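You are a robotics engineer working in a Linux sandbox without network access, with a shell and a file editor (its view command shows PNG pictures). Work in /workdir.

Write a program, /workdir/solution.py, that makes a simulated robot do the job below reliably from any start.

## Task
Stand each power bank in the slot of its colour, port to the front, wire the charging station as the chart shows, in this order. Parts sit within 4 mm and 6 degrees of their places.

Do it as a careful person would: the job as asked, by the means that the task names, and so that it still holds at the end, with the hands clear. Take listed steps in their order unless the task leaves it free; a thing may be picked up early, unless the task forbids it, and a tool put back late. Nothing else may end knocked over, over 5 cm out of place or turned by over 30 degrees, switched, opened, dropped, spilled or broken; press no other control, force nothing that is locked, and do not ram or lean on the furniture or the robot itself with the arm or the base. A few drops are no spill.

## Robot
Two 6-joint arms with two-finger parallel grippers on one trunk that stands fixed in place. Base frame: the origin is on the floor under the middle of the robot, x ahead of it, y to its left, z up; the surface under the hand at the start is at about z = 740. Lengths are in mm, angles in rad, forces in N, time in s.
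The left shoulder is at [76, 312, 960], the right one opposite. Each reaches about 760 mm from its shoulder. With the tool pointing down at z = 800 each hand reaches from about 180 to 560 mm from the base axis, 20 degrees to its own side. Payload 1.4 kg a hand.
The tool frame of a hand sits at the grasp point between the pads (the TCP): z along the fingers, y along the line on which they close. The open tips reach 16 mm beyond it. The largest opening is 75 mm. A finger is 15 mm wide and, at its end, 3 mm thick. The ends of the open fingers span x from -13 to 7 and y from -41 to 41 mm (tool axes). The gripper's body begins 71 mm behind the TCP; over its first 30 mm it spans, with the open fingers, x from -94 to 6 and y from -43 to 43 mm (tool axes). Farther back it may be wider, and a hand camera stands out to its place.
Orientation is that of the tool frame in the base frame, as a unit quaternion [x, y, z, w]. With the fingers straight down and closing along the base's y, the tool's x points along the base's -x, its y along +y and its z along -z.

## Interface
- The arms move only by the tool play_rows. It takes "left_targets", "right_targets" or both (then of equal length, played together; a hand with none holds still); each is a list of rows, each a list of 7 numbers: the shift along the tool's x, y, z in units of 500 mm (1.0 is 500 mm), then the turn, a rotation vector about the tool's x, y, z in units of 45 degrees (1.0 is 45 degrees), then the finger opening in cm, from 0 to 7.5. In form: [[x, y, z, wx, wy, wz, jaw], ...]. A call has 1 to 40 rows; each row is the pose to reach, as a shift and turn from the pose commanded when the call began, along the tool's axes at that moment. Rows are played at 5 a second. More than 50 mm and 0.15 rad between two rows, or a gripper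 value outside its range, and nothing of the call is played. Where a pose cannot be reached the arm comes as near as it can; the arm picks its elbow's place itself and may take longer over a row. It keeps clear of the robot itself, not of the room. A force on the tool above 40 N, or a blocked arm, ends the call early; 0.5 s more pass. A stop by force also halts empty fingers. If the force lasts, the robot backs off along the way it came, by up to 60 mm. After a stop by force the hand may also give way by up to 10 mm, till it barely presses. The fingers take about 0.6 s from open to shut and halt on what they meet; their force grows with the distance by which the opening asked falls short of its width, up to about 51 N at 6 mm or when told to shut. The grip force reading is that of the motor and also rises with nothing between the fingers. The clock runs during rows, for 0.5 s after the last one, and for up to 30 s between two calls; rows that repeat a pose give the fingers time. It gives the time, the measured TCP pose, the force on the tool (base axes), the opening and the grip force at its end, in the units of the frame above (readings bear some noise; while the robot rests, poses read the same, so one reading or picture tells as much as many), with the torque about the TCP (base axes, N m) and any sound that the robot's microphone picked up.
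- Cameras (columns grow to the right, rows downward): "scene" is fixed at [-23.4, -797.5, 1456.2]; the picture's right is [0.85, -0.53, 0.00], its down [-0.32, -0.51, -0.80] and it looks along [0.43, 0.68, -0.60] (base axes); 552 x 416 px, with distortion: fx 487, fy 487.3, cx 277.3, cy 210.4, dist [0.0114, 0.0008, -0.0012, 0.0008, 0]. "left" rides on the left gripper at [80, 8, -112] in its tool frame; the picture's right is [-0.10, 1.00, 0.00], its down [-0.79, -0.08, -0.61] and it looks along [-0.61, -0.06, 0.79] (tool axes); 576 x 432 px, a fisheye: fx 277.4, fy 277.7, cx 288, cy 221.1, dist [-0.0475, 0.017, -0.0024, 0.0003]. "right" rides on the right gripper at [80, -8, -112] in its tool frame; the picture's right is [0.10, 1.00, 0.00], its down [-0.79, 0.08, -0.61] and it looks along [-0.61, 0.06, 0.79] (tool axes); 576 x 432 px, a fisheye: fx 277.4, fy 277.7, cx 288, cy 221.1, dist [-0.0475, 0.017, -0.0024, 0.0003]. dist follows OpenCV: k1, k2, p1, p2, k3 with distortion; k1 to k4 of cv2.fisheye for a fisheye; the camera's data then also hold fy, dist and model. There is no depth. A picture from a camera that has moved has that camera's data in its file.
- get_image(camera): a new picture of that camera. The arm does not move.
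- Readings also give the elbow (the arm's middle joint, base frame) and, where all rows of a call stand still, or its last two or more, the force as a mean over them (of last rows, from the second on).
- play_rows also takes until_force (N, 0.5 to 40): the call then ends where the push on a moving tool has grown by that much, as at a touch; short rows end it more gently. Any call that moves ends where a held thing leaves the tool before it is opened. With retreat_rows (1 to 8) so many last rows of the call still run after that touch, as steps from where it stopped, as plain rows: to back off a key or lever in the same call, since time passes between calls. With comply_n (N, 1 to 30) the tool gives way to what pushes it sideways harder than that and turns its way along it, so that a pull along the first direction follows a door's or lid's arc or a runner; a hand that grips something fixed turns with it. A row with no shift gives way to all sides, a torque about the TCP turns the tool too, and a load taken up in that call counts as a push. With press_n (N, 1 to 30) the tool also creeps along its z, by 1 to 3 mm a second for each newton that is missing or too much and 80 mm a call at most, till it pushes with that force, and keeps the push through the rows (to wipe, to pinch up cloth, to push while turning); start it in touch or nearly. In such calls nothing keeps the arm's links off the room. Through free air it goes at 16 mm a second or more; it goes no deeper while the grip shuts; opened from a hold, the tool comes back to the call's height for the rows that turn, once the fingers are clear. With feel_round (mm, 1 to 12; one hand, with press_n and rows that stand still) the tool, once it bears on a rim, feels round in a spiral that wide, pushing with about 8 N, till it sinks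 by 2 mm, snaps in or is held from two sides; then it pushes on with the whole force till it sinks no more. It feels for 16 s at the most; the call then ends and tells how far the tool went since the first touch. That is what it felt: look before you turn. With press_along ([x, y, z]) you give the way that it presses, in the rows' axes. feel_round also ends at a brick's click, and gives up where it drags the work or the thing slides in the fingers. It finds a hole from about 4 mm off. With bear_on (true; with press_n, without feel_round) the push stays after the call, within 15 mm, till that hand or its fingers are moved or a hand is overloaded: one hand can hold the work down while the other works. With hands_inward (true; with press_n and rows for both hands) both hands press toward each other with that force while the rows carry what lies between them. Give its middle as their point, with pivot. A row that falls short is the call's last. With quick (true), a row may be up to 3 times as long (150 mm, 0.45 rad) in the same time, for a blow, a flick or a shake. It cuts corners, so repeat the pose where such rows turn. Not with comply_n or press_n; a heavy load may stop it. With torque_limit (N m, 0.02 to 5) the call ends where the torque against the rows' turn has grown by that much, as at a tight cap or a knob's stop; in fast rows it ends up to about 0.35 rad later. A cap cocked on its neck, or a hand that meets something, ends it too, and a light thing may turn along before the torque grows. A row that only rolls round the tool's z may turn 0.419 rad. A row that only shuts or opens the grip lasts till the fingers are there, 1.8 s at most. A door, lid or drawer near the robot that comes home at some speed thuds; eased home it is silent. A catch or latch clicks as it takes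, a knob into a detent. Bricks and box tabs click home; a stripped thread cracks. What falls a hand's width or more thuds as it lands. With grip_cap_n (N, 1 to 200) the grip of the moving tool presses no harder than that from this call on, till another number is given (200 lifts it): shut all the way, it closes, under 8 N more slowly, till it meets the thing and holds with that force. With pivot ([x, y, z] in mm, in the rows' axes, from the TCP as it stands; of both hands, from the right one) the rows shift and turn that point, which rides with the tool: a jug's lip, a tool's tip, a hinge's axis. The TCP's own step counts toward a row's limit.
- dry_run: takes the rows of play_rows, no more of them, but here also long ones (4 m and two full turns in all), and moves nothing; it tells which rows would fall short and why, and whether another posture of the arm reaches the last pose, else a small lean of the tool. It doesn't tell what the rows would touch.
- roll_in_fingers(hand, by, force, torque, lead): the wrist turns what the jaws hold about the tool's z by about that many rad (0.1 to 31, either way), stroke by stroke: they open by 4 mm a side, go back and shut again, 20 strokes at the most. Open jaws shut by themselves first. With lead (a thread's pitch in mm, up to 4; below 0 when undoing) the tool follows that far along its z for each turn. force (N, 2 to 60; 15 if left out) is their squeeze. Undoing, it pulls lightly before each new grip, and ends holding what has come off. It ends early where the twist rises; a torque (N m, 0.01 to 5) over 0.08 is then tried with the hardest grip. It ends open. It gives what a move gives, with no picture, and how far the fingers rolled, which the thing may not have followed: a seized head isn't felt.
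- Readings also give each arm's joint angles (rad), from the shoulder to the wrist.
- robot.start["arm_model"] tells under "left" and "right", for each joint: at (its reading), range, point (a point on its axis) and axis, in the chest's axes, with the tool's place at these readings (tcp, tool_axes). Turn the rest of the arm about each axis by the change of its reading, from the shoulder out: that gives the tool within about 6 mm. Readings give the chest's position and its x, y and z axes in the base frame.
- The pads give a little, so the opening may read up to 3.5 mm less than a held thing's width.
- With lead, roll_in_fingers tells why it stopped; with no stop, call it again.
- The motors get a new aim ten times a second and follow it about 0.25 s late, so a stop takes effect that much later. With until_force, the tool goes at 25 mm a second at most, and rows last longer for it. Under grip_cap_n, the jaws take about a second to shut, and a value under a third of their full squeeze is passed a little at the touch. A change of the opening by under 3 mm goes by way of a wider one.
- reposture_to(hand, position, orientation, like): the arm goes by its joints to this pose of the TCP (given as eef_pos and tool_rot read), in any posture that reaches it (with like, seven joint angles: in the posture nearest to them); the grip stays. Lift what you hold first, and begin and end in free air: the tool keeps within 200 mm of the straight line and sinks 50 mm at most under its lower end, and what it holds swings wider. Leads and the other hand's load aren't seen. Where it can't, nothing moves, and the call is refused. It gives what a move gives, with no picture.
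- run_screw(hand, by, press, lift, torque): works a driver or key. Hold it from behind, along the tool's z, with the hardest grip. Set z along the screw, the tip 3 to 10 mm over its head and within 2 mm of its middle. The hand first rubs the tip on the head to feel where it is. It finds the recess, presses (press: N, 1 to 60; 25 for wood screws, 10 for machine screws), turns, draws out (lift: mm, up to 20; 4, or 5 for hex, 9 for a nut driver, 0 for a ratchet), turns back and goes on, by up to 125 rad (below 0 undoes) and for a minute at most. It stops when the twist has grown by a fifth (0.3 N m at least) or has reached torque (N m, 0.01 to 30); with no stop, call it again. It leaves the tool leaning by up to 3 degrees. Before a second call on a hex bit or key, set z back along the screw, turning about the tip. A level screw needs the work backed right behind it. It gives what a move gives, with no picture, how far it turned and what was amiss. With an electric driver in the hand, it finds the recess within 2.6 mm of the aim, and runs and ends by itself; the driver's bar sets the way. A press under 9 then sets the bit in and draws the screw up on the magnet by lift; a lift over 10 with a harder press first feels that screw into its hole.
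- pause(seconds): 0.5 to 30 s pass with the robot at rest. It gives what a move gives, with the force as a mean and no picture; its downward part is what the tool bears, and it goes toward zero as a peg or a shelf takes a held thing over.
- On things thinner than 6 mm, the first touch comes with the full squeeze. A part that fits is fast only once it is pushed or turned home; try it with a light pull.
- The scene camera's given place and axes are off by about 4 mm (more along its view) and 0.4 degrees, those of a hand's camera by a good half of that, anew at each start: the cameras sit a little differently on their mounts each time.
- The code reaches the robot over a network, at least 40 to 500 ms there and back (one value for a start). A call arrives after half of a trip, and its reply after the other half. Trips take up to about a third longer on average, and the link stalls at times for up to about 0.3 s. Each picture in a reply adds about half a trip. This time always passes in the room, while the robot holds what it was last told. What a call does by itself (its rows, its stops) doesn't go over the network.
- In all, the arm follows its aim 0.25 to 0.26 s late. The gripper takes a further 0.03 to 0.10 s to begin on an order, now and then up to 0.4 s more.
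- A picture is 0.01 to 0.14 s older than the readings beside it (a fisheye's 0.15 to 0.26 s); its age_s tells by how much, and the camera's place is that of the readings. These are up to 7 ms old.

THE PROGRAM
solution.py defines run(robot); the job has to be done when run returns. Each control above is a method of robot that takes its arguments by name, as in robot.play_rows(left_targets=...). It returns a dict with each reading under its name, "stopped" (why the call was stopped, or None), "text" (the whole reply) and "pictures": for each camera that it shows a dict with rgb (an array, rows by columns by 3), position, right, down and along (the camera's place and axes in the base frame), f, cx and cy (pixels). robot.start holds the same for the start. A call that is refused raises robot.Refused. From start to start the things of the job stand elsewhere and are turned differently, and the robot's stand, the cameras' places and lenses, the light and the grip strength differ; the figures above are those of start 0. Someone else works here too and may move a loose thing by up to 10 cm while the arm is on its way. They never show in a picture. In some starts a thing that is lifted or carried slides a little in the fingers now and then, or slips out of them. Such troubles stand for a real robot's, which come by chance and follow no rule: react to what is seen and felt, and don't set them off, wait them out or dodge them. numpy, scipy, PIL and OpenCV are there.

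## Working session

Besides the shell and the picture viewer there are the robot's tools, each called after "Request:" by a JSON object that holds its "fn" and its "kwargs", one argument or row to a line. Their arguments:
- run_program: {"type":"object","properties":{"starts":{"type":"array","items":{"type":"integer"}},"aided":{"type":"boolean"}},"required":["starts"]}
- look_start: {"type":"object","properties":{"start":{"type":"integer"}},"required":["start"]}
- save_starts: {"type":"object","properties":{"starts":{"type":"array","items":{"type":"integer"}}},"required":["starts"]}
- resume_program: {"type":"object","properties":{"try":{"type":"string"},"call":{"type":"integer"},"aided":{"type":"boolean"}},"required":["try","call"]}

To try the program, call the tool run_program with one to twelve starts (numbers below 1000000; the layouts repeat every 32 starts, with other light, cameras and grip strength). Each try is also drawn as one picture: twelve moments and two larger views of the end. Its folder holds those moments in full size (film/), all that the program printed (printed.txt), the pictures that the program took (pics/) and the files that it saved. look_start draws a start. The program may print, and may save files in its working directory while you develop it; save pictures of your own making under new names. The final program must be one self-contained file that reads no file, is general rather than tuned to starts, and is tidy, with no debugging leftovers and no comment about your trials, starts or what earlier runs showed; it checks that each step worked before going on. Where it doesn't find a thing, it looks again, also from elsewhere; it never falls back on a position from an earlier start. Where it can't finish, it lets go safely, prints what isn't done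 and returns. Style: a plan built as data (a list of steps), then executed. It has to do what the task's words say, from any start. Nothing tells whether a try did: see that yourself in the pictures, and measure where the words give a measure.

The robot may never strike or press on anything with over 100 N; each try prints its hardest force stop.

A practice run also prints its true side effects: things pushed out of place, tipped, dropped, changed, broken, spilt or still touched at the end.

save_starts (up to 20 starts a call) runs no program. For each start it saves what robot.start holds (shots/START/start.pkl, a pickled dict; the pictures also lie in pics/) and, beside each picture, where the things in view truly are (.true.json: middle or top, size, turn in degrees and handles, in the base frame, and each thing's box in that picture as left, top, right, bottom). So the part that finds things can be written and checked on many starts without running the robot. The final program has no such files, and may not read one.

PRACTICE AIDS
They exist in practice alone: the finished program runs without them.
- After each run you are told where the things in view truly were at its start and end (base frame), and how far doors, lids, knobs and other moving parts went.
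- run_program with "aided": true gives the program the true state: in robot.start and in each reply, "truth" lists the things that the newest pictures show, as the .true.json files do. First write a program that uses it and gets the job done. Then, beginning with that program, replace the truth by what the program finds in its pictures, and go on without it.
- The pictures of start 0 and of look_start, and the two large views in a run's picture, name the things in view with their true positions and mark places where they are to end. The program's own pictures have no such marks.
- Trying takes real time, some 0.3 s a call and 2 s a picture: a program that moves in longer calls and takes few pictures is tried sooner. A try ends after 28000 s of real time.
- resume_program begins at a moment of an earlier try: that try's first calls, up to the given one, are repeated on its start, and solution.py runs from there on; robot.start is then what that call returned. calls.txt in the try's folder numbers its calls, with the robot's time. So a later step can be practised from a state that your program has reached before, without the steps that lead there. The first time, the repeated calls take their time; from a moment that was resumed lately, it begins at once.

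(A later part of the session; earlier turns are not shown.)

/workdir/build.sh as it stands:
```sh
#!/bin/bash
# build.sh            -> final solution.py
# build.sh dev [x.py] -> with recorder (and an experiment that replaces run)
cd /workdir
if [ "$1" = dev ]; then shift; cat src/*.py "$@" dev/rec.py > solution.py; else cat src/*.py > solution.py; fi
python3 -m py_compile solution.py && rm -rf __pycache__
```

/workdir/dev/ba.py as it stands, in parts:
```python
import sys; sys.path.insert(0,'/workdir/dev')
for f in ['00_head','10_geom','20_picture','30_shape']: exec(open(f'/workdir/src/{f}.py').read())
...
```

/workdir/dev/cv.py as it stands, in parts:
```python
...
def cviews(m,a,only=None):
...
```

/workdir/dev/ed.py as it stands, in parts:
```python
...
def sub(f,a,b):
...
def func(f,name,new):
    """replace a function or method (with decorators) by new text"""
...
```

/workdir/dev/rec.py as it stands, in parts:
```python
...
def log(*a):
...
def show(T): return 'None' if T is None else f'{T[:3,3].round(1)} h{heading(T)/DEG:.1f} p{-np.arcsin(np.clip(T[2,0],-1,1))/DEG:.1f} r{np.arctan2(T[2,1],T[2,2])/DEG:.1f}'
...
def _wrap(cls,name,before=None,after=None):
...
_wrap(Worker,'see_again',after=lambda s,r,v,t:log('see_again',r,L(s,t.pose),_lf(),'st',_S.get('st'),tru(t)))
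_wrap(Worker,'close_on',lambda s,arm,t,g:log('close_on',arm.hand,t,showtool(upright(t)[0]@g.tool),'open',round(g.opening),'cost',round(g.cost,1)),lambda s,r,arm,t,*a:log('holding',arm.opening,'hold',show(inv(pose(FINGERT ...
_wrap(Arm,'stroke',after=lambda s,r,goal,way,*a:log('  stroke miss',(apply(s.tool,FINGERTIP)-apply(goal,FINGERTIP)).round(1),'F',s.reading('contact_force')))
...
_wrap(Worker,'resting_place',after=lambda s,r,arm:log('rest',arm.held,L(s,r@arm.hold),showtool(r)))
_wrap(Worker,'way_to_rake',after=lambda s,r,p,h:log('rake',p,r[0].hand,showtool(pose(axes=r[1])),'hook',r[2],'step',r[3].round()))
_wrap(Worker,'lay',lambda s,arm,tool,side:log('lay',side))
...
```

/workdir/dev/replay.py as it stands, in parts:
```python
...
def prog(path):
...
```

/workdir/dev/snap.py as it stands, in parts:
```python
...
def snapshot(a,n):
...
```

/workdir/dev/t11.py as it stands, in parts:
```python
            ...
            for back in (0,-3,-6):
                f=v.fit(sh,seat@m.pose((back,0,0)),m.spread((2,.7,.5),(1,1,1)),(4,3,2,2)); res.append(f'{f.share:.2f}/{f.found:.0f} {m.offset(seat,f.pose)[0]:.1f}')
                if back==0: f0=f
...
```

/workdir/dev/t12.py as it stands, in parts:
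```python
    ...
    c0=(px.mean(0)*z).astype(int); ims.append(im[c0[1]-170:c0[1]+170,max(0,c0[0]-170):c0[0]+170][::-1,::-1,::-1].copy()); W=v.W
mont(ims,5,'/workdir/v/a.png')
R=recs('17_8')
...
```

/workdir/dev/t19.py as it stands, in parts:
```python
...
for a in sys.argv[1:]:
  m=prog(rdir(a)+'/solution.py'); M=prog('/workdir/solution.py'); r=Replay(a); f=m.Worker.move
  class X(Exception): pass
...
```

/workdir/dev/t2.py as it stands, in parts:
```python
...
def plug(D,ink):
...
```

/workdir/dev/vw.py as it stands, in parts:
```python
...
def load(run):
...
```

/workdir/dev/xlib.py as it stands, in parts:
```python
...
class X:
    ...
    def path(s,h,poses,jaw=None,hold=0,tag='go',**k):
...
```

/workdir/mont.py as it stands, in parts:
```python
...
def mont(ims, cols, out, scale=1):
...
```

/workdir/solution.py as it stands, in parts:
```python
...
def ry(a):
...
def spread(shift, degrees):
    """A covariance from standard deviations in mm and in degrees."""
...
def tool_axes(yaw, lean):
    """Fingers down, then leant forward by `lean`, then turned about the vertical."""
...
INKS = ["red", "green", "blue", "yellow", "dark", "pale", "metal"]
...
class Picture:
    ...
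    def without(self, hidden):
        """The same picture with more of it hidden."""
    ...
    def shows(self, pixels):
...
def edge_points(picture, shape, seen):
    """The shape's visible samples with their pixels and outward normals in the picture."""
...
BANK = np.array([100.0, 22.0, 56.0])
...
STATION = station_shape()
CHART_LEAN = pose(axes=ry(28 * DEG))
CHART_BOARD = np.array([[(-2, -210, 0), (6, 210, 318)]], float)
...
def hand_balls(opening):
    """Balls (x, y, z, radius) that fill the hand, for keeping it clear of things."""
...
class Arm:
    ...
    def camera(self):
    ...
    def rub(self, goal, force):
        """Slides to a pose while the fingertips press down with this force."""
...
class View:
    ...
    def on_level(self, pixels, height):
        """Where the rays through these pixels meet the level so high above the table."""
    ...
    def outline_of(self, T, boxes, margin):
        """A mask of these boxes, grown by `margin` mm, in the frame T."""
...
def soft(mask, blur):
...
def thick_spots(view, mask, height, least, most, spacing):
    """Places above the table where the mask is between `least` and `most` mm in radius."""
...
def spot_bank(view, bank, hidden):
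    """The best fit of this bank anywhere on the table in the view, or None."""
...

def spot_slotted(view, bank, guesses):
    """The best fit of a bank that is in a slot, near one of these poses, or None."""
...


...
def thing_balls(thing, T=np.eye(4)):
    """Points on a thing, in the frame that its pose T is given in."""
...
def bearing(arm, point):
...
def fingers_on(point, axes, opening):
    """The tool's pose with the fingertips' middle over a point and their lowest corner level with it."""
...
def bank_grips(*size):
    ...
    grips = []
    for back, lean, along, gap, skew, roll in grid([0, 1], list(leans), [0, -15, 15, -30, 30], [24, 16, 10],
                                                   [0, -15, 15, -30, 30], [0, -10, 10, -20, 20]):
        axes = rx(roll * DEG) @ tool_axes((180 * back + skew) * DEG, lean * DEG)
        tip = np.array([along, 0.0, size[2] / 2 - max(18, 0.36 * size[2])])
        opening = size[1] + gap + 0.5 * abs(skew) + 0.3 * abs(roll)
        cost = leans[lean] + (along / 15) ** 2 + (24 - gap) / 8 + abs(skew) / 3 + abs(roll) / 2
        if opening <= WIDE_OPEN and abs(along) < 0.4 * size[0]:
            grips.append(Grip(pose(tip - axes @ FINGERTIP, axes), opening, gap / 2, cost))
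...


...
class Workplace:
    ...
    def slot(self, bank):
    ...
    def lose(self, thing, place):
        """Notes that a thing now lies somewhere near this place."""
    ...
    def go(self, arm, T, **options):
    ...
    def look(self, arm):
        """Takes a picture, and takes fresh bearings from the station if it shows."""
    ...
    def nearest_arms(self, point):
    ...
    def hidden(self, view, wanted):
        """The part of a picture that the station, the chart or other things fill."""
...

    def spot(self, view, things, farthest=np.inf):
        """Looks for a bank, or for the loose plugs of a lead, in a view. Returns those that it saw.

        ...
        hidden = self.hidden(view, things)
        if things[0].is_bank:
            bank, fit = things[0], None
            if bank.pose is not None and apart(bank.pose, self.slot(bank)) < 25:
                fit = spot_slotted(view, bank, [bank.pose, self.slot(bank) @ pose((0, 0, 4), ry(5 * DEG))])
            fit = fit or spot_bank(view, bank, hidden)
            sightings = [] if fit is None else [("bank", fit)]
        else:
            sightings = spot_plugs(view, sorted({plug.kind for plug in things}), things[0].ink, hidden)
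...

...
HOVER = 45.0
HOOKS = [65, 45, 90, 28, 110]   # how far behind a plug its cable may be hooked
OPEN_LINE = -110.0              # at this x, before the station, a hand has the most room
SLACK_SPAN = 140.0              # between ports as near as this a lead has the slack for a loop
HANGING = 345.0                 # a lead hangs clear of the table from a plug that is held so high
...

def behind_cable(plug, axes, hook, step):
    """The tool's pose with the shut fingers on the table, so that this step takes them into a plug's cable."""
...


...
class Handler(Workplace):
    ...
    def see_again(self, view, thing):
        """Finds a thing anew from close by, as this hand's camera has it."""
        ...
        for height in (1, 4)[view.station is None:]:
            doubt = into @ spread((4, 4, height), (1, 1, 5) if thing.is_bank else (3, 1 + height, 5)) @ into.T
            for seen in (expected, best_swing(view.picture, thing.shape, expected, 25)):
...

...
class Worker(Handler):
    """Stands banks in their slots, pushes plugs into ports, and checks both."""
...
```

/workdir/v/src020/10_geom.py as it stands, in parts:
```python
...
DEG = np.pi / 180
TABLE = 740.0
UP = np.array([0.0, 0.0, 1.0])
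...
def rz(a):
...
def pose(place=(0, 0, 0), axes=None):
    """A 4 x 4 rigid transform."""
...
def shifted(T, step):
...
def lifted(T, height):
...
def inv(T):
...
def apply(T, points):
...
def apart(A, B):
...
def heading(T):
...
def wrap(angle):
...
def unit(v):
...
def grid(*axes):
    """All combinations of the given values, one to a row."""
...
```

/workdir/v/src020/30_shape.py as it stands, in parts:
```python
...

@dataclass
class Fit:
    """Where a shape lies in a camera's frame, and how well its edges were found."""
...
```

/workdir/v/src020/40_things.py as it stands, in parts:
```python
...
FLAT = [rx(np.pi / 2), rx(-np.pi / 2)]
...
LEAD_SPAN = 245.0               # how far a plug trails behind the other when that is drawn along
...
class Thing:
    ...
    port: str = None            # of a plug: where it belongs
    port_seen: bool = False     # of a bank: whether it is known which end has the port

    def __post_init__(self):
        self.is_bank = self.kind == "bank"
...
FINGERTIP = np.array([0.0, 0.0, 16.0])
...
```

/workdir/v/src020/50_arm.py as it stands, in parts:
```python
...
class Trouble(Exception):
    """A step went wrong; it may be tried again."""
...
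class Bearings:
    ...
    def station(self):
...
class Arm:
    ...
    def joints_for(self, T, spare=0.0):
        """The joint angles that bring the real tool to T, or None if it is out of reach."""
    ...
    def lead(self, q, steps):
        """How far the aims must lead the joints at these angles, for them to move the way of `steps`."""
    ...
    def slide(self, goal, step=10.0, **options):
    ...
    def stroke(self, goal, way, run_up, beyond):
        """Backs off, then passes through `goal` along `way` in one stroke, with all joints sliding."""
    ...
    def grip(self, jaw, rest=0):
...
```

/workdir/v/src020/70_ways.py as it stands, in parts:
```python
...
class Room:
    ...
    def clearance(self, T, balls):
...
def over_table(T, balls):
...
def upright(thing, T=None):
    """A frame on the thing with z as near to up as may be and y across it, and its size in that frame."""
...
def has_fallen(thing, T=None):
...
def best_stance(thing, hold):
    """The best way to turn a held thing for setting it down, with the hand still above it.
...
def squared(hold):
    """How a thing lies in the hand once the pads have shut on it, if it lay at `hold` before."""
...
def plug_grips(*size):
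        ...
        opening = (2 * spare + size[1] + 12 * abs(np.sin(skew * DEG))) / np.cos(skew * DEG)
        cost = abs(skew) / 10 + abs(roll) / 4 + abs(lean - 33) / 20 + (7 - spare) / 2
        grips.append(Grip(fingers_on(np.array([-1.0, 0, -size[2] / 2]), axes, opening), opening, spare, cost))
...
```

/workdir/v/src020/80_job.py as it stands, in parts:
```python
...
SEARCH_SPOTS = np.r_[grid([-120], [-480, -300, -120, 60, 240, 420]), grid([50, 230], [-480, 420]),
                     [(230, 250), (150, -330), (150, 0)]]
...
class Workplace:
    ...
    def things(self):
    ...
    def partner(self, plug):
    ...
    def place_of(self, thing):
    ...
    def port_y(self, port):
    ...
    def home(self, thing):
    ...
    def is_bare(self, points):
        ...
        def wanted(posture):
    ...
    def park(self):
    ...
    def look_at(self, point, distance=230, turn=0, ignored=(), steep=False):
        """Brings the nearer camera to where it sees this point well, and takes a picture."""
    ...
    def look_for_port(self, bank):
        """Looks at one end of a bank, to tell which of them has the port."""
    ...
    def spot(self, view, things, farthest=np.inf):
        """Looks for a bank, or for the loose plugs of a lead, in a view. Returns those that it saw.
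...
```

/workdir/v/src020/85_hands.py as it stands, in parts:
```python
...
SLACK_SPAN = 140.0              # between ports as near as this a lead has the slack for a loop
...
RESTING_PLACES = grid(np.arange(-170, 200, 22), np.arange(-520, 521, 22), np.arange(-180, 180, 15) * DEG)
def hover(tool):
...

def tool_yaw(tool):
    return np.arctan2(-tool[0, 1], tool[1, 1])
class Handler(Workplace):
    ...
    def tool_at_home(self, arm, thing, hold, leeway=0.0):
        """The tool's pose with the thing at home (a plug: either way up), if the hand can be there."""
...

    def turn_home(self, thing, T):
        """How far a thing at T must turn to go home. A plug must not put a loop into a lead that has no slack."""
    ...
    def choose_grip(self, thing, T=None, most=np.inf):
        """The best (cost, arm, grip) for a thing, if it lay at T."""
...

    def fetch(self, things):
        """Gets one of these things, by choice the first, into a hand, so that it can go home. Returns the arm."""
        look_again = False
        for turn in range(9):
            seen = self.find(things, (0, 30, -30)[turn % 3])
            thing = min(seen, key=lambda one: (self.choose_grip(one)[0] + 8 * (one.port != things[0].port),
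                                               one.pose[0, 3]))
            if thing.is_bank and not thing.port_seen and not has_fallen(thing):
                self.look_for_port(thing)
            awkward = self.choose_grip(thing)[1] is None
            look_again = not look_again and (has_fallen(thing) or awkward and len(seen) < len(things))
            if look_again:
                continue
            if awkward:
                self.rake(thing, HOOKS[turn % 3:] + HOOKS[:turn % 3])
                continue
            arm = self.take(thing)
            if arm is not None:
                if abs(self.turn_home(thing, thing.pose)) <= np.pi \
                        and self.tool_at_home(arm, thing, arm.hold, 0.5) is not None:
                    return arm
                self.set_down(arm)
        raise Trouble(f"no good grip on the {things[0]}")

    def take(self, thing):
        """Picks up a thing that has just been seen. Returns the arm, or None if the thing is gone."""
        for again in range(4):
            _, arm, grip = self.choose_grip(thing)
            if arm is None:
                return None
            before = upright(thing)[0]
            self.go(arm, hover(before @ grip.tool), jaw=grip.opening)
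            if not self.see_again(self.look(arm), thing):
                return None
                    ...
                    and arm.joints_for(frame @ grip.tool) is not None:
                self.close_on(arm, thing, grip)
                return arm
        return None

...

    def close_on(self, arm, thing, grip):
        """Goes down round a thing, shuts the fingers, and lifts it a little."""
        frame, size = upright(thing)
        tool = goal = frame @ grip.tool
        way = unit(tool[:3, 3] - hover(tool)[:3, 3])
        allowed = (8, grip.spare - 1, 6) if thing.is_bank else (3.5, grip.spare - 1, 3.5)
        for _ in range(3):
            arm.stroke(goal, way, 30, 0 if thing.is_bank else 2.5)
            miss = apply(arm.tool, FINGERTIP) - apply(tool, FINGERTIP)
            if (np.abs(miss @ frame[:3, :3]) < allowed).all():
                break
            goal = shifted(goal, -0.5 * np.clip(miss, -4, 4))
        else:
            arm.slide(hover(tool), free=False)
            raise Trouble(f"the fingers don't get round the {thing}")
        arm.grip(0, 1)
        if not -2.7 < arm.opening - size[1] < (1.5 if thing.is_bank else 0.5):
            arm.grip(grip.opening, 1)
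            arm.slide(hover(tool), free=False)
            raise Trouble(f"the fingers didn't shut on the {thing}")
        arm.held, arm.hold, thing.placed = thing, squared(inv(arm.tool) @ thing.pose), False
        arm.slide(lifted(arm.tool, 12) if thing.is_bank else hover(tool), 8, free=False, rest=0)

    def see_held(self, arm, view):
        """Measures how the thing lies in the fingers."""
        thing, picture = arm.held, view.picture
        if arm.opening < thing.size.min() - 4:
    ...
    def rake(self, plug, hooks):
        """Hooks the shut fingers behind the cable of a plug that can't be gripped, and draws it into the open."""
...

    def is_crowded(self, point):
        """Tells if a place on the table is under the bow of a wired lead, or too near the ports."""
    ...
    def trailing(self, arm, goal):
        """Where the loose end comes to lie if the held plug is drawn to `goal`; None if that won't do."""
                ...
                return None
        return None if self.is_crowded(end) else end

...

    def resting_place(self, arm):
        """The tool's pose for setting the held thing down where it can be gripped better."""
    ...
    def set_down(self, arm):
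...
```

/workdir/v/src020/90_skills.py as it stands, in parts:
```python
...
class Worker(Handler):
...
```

```bash
cd /workdir && cat > /tmp/e1.py <<'EOF'
import sys; sys.path.insert(0,'/workdir/dev')
from ed import *
sub('40','''    port_seen: bool = False     # of a bank: whether it is known which end has the port
''','''    port_seen: bool = False     # of a bank: whether it is known which end has the port
    tries: list = field(default_factory=list)       # the places where a hand went for it
''')
sub('70','''cost = abs(skew) / 10 + abs(roll) / 4 + abs(lean - 33) / 20 + (7 - spare) / 2''',
'''cost = 1.5 * back + abs(skew) / 10 + abs(roll) / 4 + abs(lean - 33) / 20 + (7 - spare) / 2''')
sub('70','''@dataclass
class Grip:''','''def excess(thing, hold, opening):
    """How much wider the shut fingers stand than they should on a thing that lies in them so."""
    return opening + 1 - np.abs(hold[1, :3]) @ thing.size


@dataclass
class Grip:''')
func('80','find','''
    def spot_at(self, place, things, distance, turn):
        view = self.look_at(place, distance, turn, things)
        return [] if view is None else self.spot(view, things)

    def find(self, wanted, turn=0):
        """Looks closely at a bank or at loose plugs of a lead; searches the table if they aren't there.

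        Returns those of the wanted things that it saw.
        """
        first = wanted[0]
        known = [self.place_of(thing) for thing in wanted if self.place_of(thing) is not None]
        if not first.is_bank and self.partner(first).placed:
            known.append(self.partner(first).pose[:3, 3] * [1, 1, 0] + TABLE * UP - 90 * self.station[:3, 0])
        spots = sorted(apply(self.station, np.c_[SEARCH_SPOTS, np.zeros(len(SEARCH_SPOTS))]),
                       key=lambda spot: np.linalg.norm(spot - (known + [self.station[:3, 3]])[0]))
        looks = [(place, 230 if first.pose is not None else 280, turn) for place in known[:1]]
        looks += [(place, 300, turn + 40) for place in known]
        for place, distance, yaw in looks + [(spot, 300, yaw) for yaw in (turn, -50) for spot in spots]:
            seen = self.spot_at(place, wanted, distance, yaw)
            if seen and all(thing.range > 330 or has_fallen(thing) for thing in seen):
                nearest = min(seen, key=wanted.index)
                seen = self.spot_at(nearest.pose[:3, 3], wanted, 230, yaw - 30) or seen
            if seen:
                return seen
        raise Trouble(f"the {first} wasn't found")
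''')
func('85','turn_home','''
    def trend(self, plug, x, y):
        """The heading that its cable gives a plug which is drawn to this place before the station."""
        if not self.partner(plug).placed:
            behind = self.local(apply(plug.pose, (-110, 0, 0)))
            return np.arctan2(y - behind[1], x - behind[0])
        chord = np.arctan2(y - self.port_y(self.partner(plug).port), x + 20) % (2 * np.pi)
        return chord + (-50 if plug.kind == "small" else 50) * DEG              # by the bend that a lead keeps

    def turn_home(self, thing, T):
        """How far a thing at T must turn to go home. A plug must not put a loop into a lead that has no slack."""
        local = inv(self.station) @ T
        if thing.is_bank or not self.partner(thing).placed:
            return -heading(local)
        span = self.port_y(thing.port) - self.port_y(self.partner(thing).port)
        if abs(span) < SLACK_SPAN:
            return -heading(local)
        trend = self.trend(thing, *local[:2, 3])
        return 2 * np.pi * (span < 0) - trend - wrap(heading(local) - trend)
''')
func('85','fetch','''
    def fetch(self, things):
        """Gets one of these things, by choice the first, into a hand, so that it can go home. Returns the arm."""
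        for _ in range(9):
            thing = self.single_out(things)
            if thing.is_bank and not thing.port_seen and not has_fallen(thing):
                self.look_for_port(thing)
            thing.tries.append(thing.pose[:3, 3])
            if self.choose_grip(thing)[1] is None or tries_here(thing) % 3 == 0:
                self.rake(thing)
                continue
            arm = self.take(thing)
            if arm is not None:
                if abs(excess(thing, arm.hold, arm.opening)) < 1.5 + thing.is_bank \\
                        and abs(self.turn_home(thing, thing.pose)) <= np.pi \\
                        and self.tool_at_home(arm, thing, arm.hold, 0.5) is not None:
                    return arm
                self.set_down(arm)
        raise Trouble(f"no good grip on the {things[0]}")

    def single_out(self, things):
        """Looks for these things, each time from another side, and returns the one that is best to take."""
        def drawback(one):
            return self.choose_grip(one)[0] + 8 * (one.port != things[0].port) + 3 * tries_here(one), one.pose[0, 3]

        turn = (0, 30, -30)[sum(len(thing.tries) for thing in things) % 3]
        seen = self.find(things, turn)
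        for thing in things:
            if thing not in seen and drawback(min(seen, key=drawback))[0] > 2.5:
                place = self.place_of(seen[0] if self.place_of(thing) is None else thing)
                seen += self.spot_at(place, things, 270, turn + 30)
        return min(seen, key=drawback)
''')
sub('85','''def tool_yaw(tool):''','''def tries_here(thing):
    return sum(np.linalg.norm(place - thing.pose[:3, 3]) < 20 for place in thing.tries)


def tool_yaw(tool):''')
sub('85','''                self.close_on(arm, thing, grip)
                return arm
        return None''','''                return arm if self.close_on(arm, thing, grip) else None
        return None''')
sub('85','''Returns the arm, or None if the thing is gone."""''','''Returns the arm, or None if that failed."""''')
func('85','close_on','''
    def close_on(self, arm, thing, grip):
        """Goes down round a thing, shuts the fingers, and lifts it a little. Tells if that worked."""
        frame = upright(thing)[0]
        tool = goal = frame @ grip.tool
        way = unit(tool[:3, 3] - hover(tool)[:3, 3])
        allowed = 8 if thing.is_bank else 5.5, grip.spare - 1, 6
        for _ in range(3):
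            arm.stroke(goal, way, 30, 0 if thing.is_bank else 2.5)
            miss = apply(arm.tool, FINGERTIP) - apply(tool, FINGERTIP)
            if (np.abs(miss @ frame[:3, :3]) < allowed).all():
                arm.grip(0, 1)
                hold = squared(inv(arm.tool) @ thing.pose)
                if not thing.is_bank:
                    hold = min(hold, hold @ pose(axes=FLAT[0]), key=lambda one: abs(excess(thing, one, arm.opening)))
                most = 2.5 if thing.is_bank else np.hypot(*thing.size[1:]) - thing.size[1] + 0.3   # across its corners
                if -1.7 < excess(thing, hold, arm.opening) < most:
                    arm.held, arm.hold, thing.placed = thing, hold, False
                    arm.slide(lifted(arm.tool, 12) if thing.is_bank else hover(tool), 8, free=False, rest=0)
                    return True
                arm.grip(grip.opening, 1)
                break
            goal = shifted(goal, -0.5 * np.clip(miss, -4, 4) * [1, 1, 0])
        arm.slide(hover(tool), free=False)
        return False
''')
func('85','is_crowded','''
    def is_crowded(self, x, y):
        """Tells if a place before the station is under the bow of a wired lead."""
        bows = [[self.port_y(plug.port) for plug in lead] for lead in self.leads.values()
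                if all(plug.placed for plug in lead)]
        return np.any([np.hypot((y - (a + b) / 2) / (abs(a - b) / 2 + 30), x / 175) < 1 for a, b in bows], 0)
''')
sub('85','''return None if self.is_crowded(end) else end''','''return None if self.is_crowded(*self.local(end)[:2]) else end''')
func('85','resting_place','''
    def rate_places(self, arm):
        """A first cost for each resting place: by the way there and home, and by how the cable would lie."""
        thing, (x, y, turn) = arm.held, RESTING_PLACES.T

        def distance(point):
            return np.hypot(*(RESTING_PLACES[:, :2] - self.local(point)[:2]).T)

        left = self.turn_home(thing, thing.pose) - wrap(turn + heading(self.station) - heading(thing.pose))
        anchored = not thing.is_bank and self.partner(thing).placed
        costs = distance(self.home(thing)[:3, 3] - 110 * self.station[:3, 0]) / 4 \\
            + distance(apply(arm.tool, arm.hold[:3, 3])) / 8 + np.abs(left if anchored else wrap(left)) / DEG / 2
        if thing.is_bank:
            return costs
        kink = np.maximum(0, np.abs(wrap(turn - self.trend(thing, x, y))) / DEG - 35)
        return costs + 2 * kink + 150 * self.is_crowded(x, y) + sum(60 * (distance(one) < 45) for one in thing.tries)

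    def resting_place(self, arm):
        """The tool's pose for setting the held thing down where it can be gripped better."""
        thing, room, balls = arm.held, self.room(), self.balls(arm)
        anchor = None if thing.is_bank or not self.partner(thing).placed else self.partner(thing).pose
        stance = best_stance(thing, arm.hold)
        extent, hold = np.abs(stance) @ thing.size, arm.hold @ pose(axes=stance.T)
        tilted = 0.1 < abs(stance[2, 2]) < 0.9
        half = np.maximum(extent, thing.size) / 2 + (10, 14, 0)
        footprint = grid(np.arange(-half[0], half[0] + 1, 4), np.arange(-half[1], half[1] + 1, 4), [0])
        costs, needed, best = self.rate_places(arm), self.turn_home(thing, thing.pose), (np.inf, None)
        for i in np.argsort(costs):
            if costs[i] > best[0]:
                break
            T = self.station @ pose((*RESTING_PLACES[i, :2], extent[2] / 2 + 8 * tilted), rz(RESTING_PLACES[i, 2]))
            if anchor is not None and apart(T @ pose((-30, 0, 0)), anchor @ pose((-30, 0, 0))) > 0.9 * LEAD_SPAN:
                continue
            tool = T @ inv(hold)
            if arm.joints_for(tool, 2 * DEG) is None:
                continue
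            cost = costs[i] + (0 if self.is_bare(apply(T, footprint)) else 600 if thing.is_bank else 150)
            turned = tool_yaw(tool) - tool_yaw(arm.tool)
            if cost > best[0] or (anchor is not None and abs(self.turn_home(thing, T) + turned - needed) > np.pi):
                continue
            tool = lifted(tool, max(0.0, -over_table(tool, balls)))
            if arm.joints_for(hover(tool)) is None or room.clearance(tool, balls) < 12:
                continue
            if not thing.is_bank and anchor is None and self.trailing(arm, T[:3, 3]) is None:
                cost += 200
            if cost < best[0] and self.choose_grip(thing, T if tilted else T @ pose(axes=stance), 1.1)[1] is None:
                cost += 200 if thing.is_bank else 60
            best = min(best, (cost, tool), key=lambda pair: pair[0])
        if best[1] is None:
            raise Trouble(f"no room to set the {thing} down")
        return best[1]
''')
EOF
python3 /tmp/e1.py && sed -n 1,40p dev/reach5.py | cut -c1-220; cat dev/snap.py | cut -c1-220
```

```text
from reach4 import *
OTHER={'red':'red bank','green':'hub 2','blue':'blue bank','yellow':'dock','black':'hub IN'}
for s,w,n,p,Ps,both in cases(range(32)):
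    o=w.partner(p); o.port=OTHER[n]
    if n=='black': p.pose,o.pose=both
    else: p.pose,o.pose=both[::-1] if p.kind=='small' else both
    c=[w.choose_grip(x)[0] for x in(p,o)]
    if c[0]>8 and not(n=='black' and c[1]<8):
        t=time.time(); x=min((p,o),key=lambda x:x.pose[0,3]); r=''
        if min(c)==np.inf:
            try: a,ax,h,st=w.way_to_rake(x,m.HOOKS); r=(a.hand,h,st.round(),'lean',round(np.arccos(-ax[2,2])/DEG),'roll',round(np.arcsin(ax[2,1])/DEG),round(time.time()-t,1))
            except m.Trouble as e: r=('NO WAY',round(time.time()-t,1))
        print(s,n,np.round(c),w.local(x.pose[:3,3])[:2],round(m.heading(m.inv(w.station)@x.pose)/DEG),'d',round(m.apart(p.pose,o.pose)),*r)
# snap.py RUN N : state of the program just before call N+1 -> v/snap.pkl
from replay import *
import io,contextlib
def snapshot(a,n):
    m=prog(rdir(a)+'/solution.py'); ws=[]; oi=m.Workplace.__init__
    def init(s,*a): oi(s,*a); ws.append(s)
    m.Workplace.__init__=init; r=Replay(a,n)
    try:
        with contextlib.redirect_stdout(io.StringIO()): m._run(r)
    except Done: pass
    w=ws[0]; T=w.things(); ix=lambda t:None if t is None else T.index(t)
    return dict(b=(w.bearings.state,w.bearings.covariance),active=w.active and w.active.hand,bare=w.bare,chart=w.chart,tangled=w.tangled,last_places={ix(t):p for t,p in w.last_places.items()},
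      arms={h:{**{k:v for k,v in a.__dict__.items() if k in('aim','jaw','learnt','mount','hold')},'held':ix(a.held)} for h,a in w.arms.items()},
      things=[{k:v for k,v in t.__dict__.items() if k not in('shape',)} for t in T],last=[x[2] for x in r.R[:n+1] if isinstance(x[2],dict) and 'left_eef_pos' in x[2]][-1])
if __name__=='__main__': pickle.dump(snapshot(sys.argv[1],int(sys.argv[2])),open('/workdir/v/snap.pkl','wb'))
```

```bash
cd /workdir && grep -h "holding" runs/0{14,15,16,17,18,19,20}*/log.txt | awk '{print $4}' | sort -n | uniq -c | tr '\n' ';'; cat > /tmp/e2.py <<'EOF'
import sys; sys.path.insert(0,'/workdir/dev')
from ed import *
sub('60','''def spot_slotted(view, bank, guesses):''','''def rate_tumbles(view, layer, rays, places, axes):
    """For poses of a bank: how much of it lies on the layer, and how many of the rays it covers."""
    probes = places[:, None] + grid(np.linspace(-1, 1, 5), [-1, 1], [-1, 0, 1]) * (BANK / 2 - 3) @ axes.swapaxes(1, 2)
    pixels = view.pixels(probes)
    inside = np.where(view.picture.shows(pixels), view.picture.nearest(layer, pixels), 0.5).mean(1)
    eyes, ways = (view.camera[:3, 3] - places)[:, None] @ axes, rays @ axes + 1e-9
    middles, halves = -eyes / ways, BANK / 2 / np.abs(ways)
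    covered = ((middles - halves).max(2) < (middles + halves).min(2)).mean(1)
    return inside + covered - np.maximum(0, TABLE - probes[..., 2].min(1)) / 30


def spot_tumbled(view, bank, hidden, alike):
    """The best fit of a bank that may lie any way round, and on other things; or None.

    `alike` marks where other things of its colour show.
    """
    view = copy.copy(view)
    layer = np.maximum(soft(view.masks[bank.ink] * (1 - 0.4 * alike), 1.0), 0.25 * hidden)
    view.picture, whole = view.picture.without(alike), copy.copy(view)
    solid = ndimage.binary_opening(view.masks[bank.ink] & (view.picture.clear > 0), np.ones((7, 7)))
    pixels, fits = np.argwhere(solid)[:, ::-1], []
    for spot in thick_spots(view, solid, 25, 7, 45, 30)[:1]:
        pixels = pixels[np.linalg.norm(view.on_level(pixels, 25) - spot, axis=1) < 100]
        random = np.random.default_rng(0)
        rays = view.picture.rays(random.choice(pixels, 70)) @ view.camera[:3, :3].T
        places = view.on_level(pixels.mean(0), random.uniform(10, 90, 4000))
        axes = Rotation.from_quat(random.normal(size=(4000, 4))).as_matrix()
        best = np.argsort(-rate_tumbles(whole, layer, rays, places, axes))[:40]
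        for step in (10, 8, 6, 4, 3, 2, 1.5, 1):
            steps = step * random.normal(size=(1600, 7)) * (np.arange(1600) >= 40)[:, None]
            places = np.tile(places[best], (40, 1)) + 0.7 * steps[:, :3] + steps[:, 3:4] * rays.mean(0)
            axes = np.tile(axes[best], (40, 1, 1)) @ Rotation.from_rotvec(steps[:, 4:] * DEG).as_matrix()
            scores = rate_tumbles(whole, layer, rays, places, axes)
            best = 40 * scores.reshape(40, 40).argmax(0) + np.arange(40)
        fits = [view.fit(bank.shape, pose(places[i], axes[i]), spread(10, 10), (8, 6, 4, 3, 2, 2))
                for i in best[np.argsort(-scores[best])[:12]]]
    return max((fit for fit in fits if fit.share > 0.55 and fit.found > 25), key=lambda fit: fit.share, default=None)


def spot_slotted(view, bank, guesses):''')
sub('80','''        if things[0].is_bank:
            bank, fit = things[0], None
            if bank.pose is not None and apart(bank.pose, self.slot(bank)) < 25:
                fit = spot_slotted(view, bank, [bank.pose, self.slot(bank) @ pose((0, 0, 4), ry(5 * DEG))])
            fit = fit or spot_bank(view, bank, hidden)
            sightings = [] if fit is None else [("bank", fit)]
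        else:''','''        if things[0].is_bank:
            sightings = [("bank", fit) for fit in self.bank_fits(view, things[0], hidden)]
        else:''')
sub('80','''    def spot(self, view, things, farthest=np.inf):''','''    def bank_fits(self, view, bank, hidden):
        """Fits of a bank, the best first: on the table, in its slot, or else lying anyhow."""
        fits = [spot_bank(view, bank, hidden)]
        if bank.pose is not None and apart(bank.pose, self.slot(bank)) < 25:
            fits.append(spot_slotted(view, bank, [bank.pose, self.slot(bank) @ pose((0, 0, 4), ry(5 * DEG))]))
        if bank.tries and all(fit is None or fit.share < 0.85 for fit in fits):
            alike = view.outline_of(self.station, STATION.boxes[STATION.box_inks == INKS.index(bank.ink)], 2) \\
                | view.outline_of(self.station @ self.chart @ CHART_LEAN, CHART_BOARD, 8)
            fits.append(spot_tumbled(view, bank, hidden, alike))
        return sorted(filter(None, fits), key=lambda fit: -fit.share)

    def spot(self, view, things, farthest=np.inf):''')
sub('85','''doubt = into @ spread((4, 4, height), (1, 1, 5) if thing.is_bank else (3, 1 + height, 5)) @ into.T''',
'''doubt = into @ spread((4, 4, height), (height if thing.is_bank else 3, height + 1, 5)) @ into.T''')
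sub('70','''    for back, lean, along, gap, skew, roll in grid([0, 1], list(leans), [0, -15, 15, -30, 30], [24, 16, 10],
                                                   [0, -15, 15, -30, 30], [0, -10, 10, -20, 20]):''',
'''    for back, lean, along, gap, skew, roll, shallow in grid([0, 1], list(leans), [0, -15, 15, -30, 30], [24, 16, 10],
                                                            [0, -15, 15, -30, 30], [0, -10, 10, -20, 20],
                                                            [0, 6][:1 + (size[2] == BANK[1])]):''')
sub('70','''size[2] / 2 - max(18, 0.36 * size[2])])''','''size[2] / 2 - max(18, 0.36 * size[2]) + shallow])''')
sub('70','''+ abs(skew) / 3 + abs(roll) / 2
''','''+ abs(skew) / 3 + abs(roll) / 2 + shallow / 3
''')
func('85','behind_cable','''
def behind(thing, axes, hook, step):
    """The pose of the shut fingers from which this step takes them into a bank, or into a plug's cable."""
    frame, size = upright(thing)
    if thing.is_bank:
        point = frame[:3, 3] - (np.abs(unit(step) @ frame[:3, :3]) @ size / 2 + 16) * unit(step) + hook * UP
    else:
        back, across, _ = rz(heading(frame)).T
        point = apply(frame, (0, 0, -size[2] / 2)) - hook * back - 16 / abs(unit(step) @ across) * unit(step)
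    return fingers_on(point, axes, 0)
''')
sub('85','''HOOKS = [65, 45, 90, 28, 110]   # how far behind a plug its cable may be hooked
''','''HOOKS = [65, 45, 90, 28, 110]   # how far behind a plug its cable may be hooked
BANK_HOOKS = [-4, 2, 8]         # how far above its middle a bank may be hooked
''')
func('85','rake','''
    def rake(self, thing):
        """Hooks the shut fingers behind a thing that can't be gripped, and draws it into the open."""
        arm, axes, hook, step = self.way_to_rake(thing)
        self.go(arm, hover(behind(thing, axes, hook, step)), jaw=0)
        view = self.look(arm)
        if not thing.is_bank:
            self.see_again(view, thing)
        tool = behind(thing, axes, hook, step)
        self.lose(thing, thing.pose[:3, 3] + (0.9 if thing.is_bank else 0.6) * step)
        arm.stroke(tool, unit(tool[:3, 3] - hover(tool)[:3, 3]), 30, 0 if thing.is_bank else 2)
        arm.rub(shifted(tool, step), 0 if thing.is_bank else 2)
        arm.slide(hover(shifted(tool, step - 10 * unit(step))), free=False, rest=0)

    def rake_steps(self, thing):
        """The steps by which a thing may be raked, the best first."""
        room = self.room(thing)
        wanted = (OPEN_LINE - self.local(thing.pose[:3, 3])[0]) * self.station[:3, 0]
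        most = 170 if thing.is_bank else 70 if self.partner(thing).placed else 140
        length = np.clip(np.linalg.norm(wanted), 60, most)

        def drawback(way):
            if thing.is_bank:
                gaps = [room.clearance(shifted(thing.pose, gone * way), thing_balls(thing))
                        for gone in np.linspace(10, length, 10)]
                return -np.minimum(gaps, 0).mean() / 4 - way @ unit(wanted)
            nose = apply(thing.pose, (15, 0, 0)) + 0.9 * length * way
            crowding = max(0, 45 - room.clearance(pose(nose), np.zeros((1, 4)))) / 60
            return crowding - way @ unit(wanted) + 0.3 * abs(way @ thing.pose[:3, 0])

        turns = heading(self.station) + np.arange(0, 360, 20) * DEG if thing.is_bank else \\
            heading(thing.pose) + grid([-90, 90], [0, -20, 20, -40, 40]).sum(1) * DEG
        ways = sorted([rz(turn)[:, 0] for turn in turns], key=drawback)
        return [part * length * way for way in ways[:5] for part in (1, 0.6)]
''')
func('85','way_to_rake','''
    def way_to_rake(self, thing):
        """The arm, the tool's axes, the place to hook and the step for raking a thing."""
        place, balls, before, after = thing.pose[:3, 3], hand_balls(0), self.room(), self.room(thing)
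        hooks = BANK_HOOKS if thing.is_bank else np.roll(HOOKS, -((len(thing.tries) - 1) % 3))
        stances = sorted(grid([20, 35, 45, 0, -20], [0, -25, 25, -50, 50], [0, -45, 45, -80, 80]),
                         key=lambda stance: abs(stance[0] - 20) + abs(stance[1]) + abs(stance[2]))
        for step, hook in itertools.product(self.rake_steps(thing), hooks):
            for arm, (lean, yaw, spin) in itertools.product(self.nearest_arms(place), stances):
                axes = tool_axes(bearing(arm, place) + yaw * DEG, lean * DEG) @ rz(spin * DEG)
                tool = behind(thing, axes, hook, step)
                poses = [shifted(tool, gone * step) for gone in np.linspace(0, 1, 8)]
                poses += [hover(poses[0]), hover(poses[-1])]
                if unit(step) @ axes[:, 2] < 0.1 and all(arm.joints_for(T, 3 * DEG) is not None for T in poses) \\
                        and min(before.clearance(T, balls) for T in (tool, hover(tool))) > 3 \\
                        and all(after.clearance(T, balls) > 5 for T in poses):
                    return arm, axes, hook, step
        raise Trouble(f"no way to get at the {thing}")
''')
sub('dev/rec.py',"_wrap(Worker,'way_to_rake',after=lambda s,r,p,h:","_wrap(Worker,'way_to_rake',after=lambda s,r,p:")
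sub('dev/rec.py',"lambda s,r,arm,t,*a:log('holding',arm.opening,","lambda s,r,arm,t,*a:log('NO GRIP') if not r else log('holding',arm.opening,")
EOF
python3 /tmp/e2.py && ./build.sh dev && cat > dev/t21.py <<'EOF'
# general bank fit on recorded views: t21.py RUN ink from to
from cv import *
import time
from mont import mont
m=prog('/workdir/solution.py'); a=sys.argv[1]; ink=sys.argv[2]; lo,hi=map(int,sys.argv[3:5]); ims=[]
from snap import snapshot
sn=snapshot(a,lo) if not os.path.exists(f'/workdir/v/sn_{a}_{lo}.pkl') else pickle.load(open(f'/workdir/v/sn_{a}_{lo}.pkl','rb')); pickle.dump(sn,open(f'/workdir/v/sn_{a}_{lo}.pkl','wb'))
class R: start=sn['last']
w=m.Worker(R); w.chart=sn['chart']; w.station_known=w.surveyed=True
for t,x in zip(w.things(),sn['things']): t.__dict__.update(x)
b=w.banks[ink]; b.tries=[np.zeros(3)]; b.placed=False
for v in cviews(m,a,lambda n,d:lo<=n<=hi and d['held'] is None):
    w.bearings.state[[0,1,2,3]]=*v.W[:3,3],m.heading(v.W); b.pose=None; t=time.time()
    F=w.bank_fits(v,b,w.hidden(v,[b])); tr=[x for x in v.truth if 'bank' in x['name'] and F and np.linalg.norm(x['centre']-F[0].pose[:3,3])<50]
    print(v.n,f'{time.time()-t:.1f}s',[(f'{f.share:.2f}/{f.found:.0f}',f.pose[:3,3].round(),m.show(m.upright(b,f.pose)[0]).split(']')[1],m.upright(b,f.pose)[1][2]) for f in F],[(x['centre'],x['tilt']) for x in tr])
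    im=v.picture.rgb.astype(np.uint8)[...,::-1].copy()
    for f in F[:1]:
        for p in m.edge_points(v.picture,b.shape,m.inv(v.camera)@f.pose)[2]: cv2.circle(im,tuple(np.round(p).astype(int).tolist()),1,(255,0,255),-1)
    im=im[::-1,::-1][110:,88:488].copy(); cv2.putText(im,str(v.n),(2,15),0,.5,(0,255,255)); ims.append(im)
mont(ims,4,'/workdir/v/a.png')
EOF
cd dev && python3 t21.py 20_37 green 81 110
```

```text
      1 7.9;      3 8.1;      1 8.8;      1 9.6;      5 9.7;      1 9.8;      8 9.9;      1 10.1;      2 11.5;     10 11.7;     25 11.8;     10 11.9;      1 12.2;      1 13.4;      1 14.3;     18 14.7;     24 14.8;      2 14.9;      2 15.0;      1 15.1;      1 16.1;     26 21.6;     38 21.7;     25 21.8;      3 55.7;      2 55.8;      4 55.9;83 0.7s [('1.00/70', array([415., 125., 758.]), ' h26.2 p-8.1 r-0.5', np.float64(22.0)), ('0.75/60', array([417., 124., 754.]), ' h23.2 p-0.4 r-0.2', np.float64(22.0))] [([403.0, 138.0, 759.0], 90)]
85 0.7s [('0.97/71', array([416., 126., 758.]), ' h26.4 p-8.2 r-1.3', np.float64(22.0))] [([403.0, 138.0, 759.0], 90)]
87 0.6s [('0.96/64', array([416., 127., 758.]), ' h27.3 p-7.5 r1.9', np.float64(22.0)), ('0.77/61', array([417., 128., 753.]), ' h28.0 p-0.2 r-0.2', np.float64(22.0))] [([403.0, 138.0, 759.0], 90)]
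89 0.4s [('0.99/63', array([416., 126., 758.]), ' h-153.3 p10.0 r0.4', np.float64(22.0))] [([403.0, 138.0, 759.0], 90)]
91 0.6s [('1.00/69', array([415., 125., 758.]), ' h26.5 p-8.9 r-3.0', np.float64(22.0))] [([403.0, 138.0, 759.0], 90)]
93 0.6s [('1.00/70', array([416., 126., 758.]), ' h26.3 p-8.5 r-0.5', np.float64(22.0)), ('0.74/60', array([418., 125., 754.]), ' h23.4 p-0.4 r-0.2', np.float64(22.0))] [([403.0, 138.0, 759.0], 90)]
95 0.7s [('0.99/70', array([415., 126., 759.]), ' h26.4 p-8.6 r-2.3', np.float64(22.0)), ('0.69/55', array([417., 124., 753.]), ' h22.3 p-0.1 r-0.1', np.float64(22.0))] [([403.0, 138.0, 759.0], 90)]
97 0.4s [('0.97/62', array([416., 126., 758.]), ' h-153.3 p10.2 r0.5', np.float64(22.0))] [([403.0, 138.0, 759.0], 90)]
99 0.6s [('0.96/70', array([416., 126., 758.]), ' h-153.5 p7.9 r1.2', np.float64(22.0))] [([403.0, 138.0, 759.0], 90)]
101 0.5s [('0.96/66', array([416., 127., 757.]), ' h27.5 p-6.8 r5.8', np.float64(22.0)), ('0.77/61', array([417., 128., 753.]), ' h28.0 p-0.3 r-0.2', np.float64(22.0))] [([403.0, 138.0, 759.0], 90)]
103 0.6s [('1.00/69', array([415., 125., 757.]), ' h26.7 p-9.2 r-3.2', np.float64(22.0))] [([403.0, 138.0, 759.0], 90)]
105 0.6s [('1.00/69', array([416., 126., 758.]), ' h26.2 p-8.4 r-2.4', np.float64(22.0)), ('0.73/58', array([418., 125., 754.]), ' h23.4 p-0.3 r-0.2', np.float64(22.0))] [([403.0, 138.0, 759.0], 90)]
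107 0.4s [('0.99/63', array([416., 126., 758.]), ' h26.7 p-10.2 r-0.6', np.float64(22.0))] [([403.0, 138.0, 759.0], 90)]
109 0.7s [('0.99/69', array([415., 126., 758.]), ' h26.4 p-8.5 r-0.1', np.float64(22.0)), ('0.69/55', array([417., 124., 754.]), ' h22.3 p-0.0 r-0.1', np.float64(22.0))] [([403.0, 138.0, 759.0], 90)]grep: runs/014*/log.txt: No such file or directory
```

```bash
cd /workdir && cat > dev/x21.py <<'EOF'

# experiment: let each bank go near the rack, then stand it
def run(robot):
    w=Worker(robot); carry_out(w,Survey())
    rng=np.random.default_rng(int(abs(robot.start['left_eef_pos'][0])*10))
    for ink in ('blue','red','green'):
        b=w.banks[ink]
        try:
            arm=w.fetch([b])
            for k in range(2000):
                d=(rng.uniform(-85,10),rng.uniform(-35,35),rng.uniform(30,75)); yaw=rng.uniform(-35,35)
                T=w.slot(b)@pose(d,rz(yaw*DEG))@inv(arm.hold)
                if arm.joints_for(T,2*DEG) is not None and 9<w.room().clearance(T,w.balls(arm,45))and w.room().clearance(T,w.balls(arm))<22: break
            w.go(arm,T); log('DROP',ink,np.round(d),round(yaw))
            arm.grip(45,2); w.recover() if False else None
            w.lose(b,arm.tool[:3,3]); arm.held=None; b.port_seen=False
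        except Trouble as e: print(e); w.recover()
        ok=carry_out(w,Stand(ink)); print(ink,ok)
        if not ok: break
    w.park()
EOF
./build.sh dev dev/x21.py
```

```text
(no output)
```

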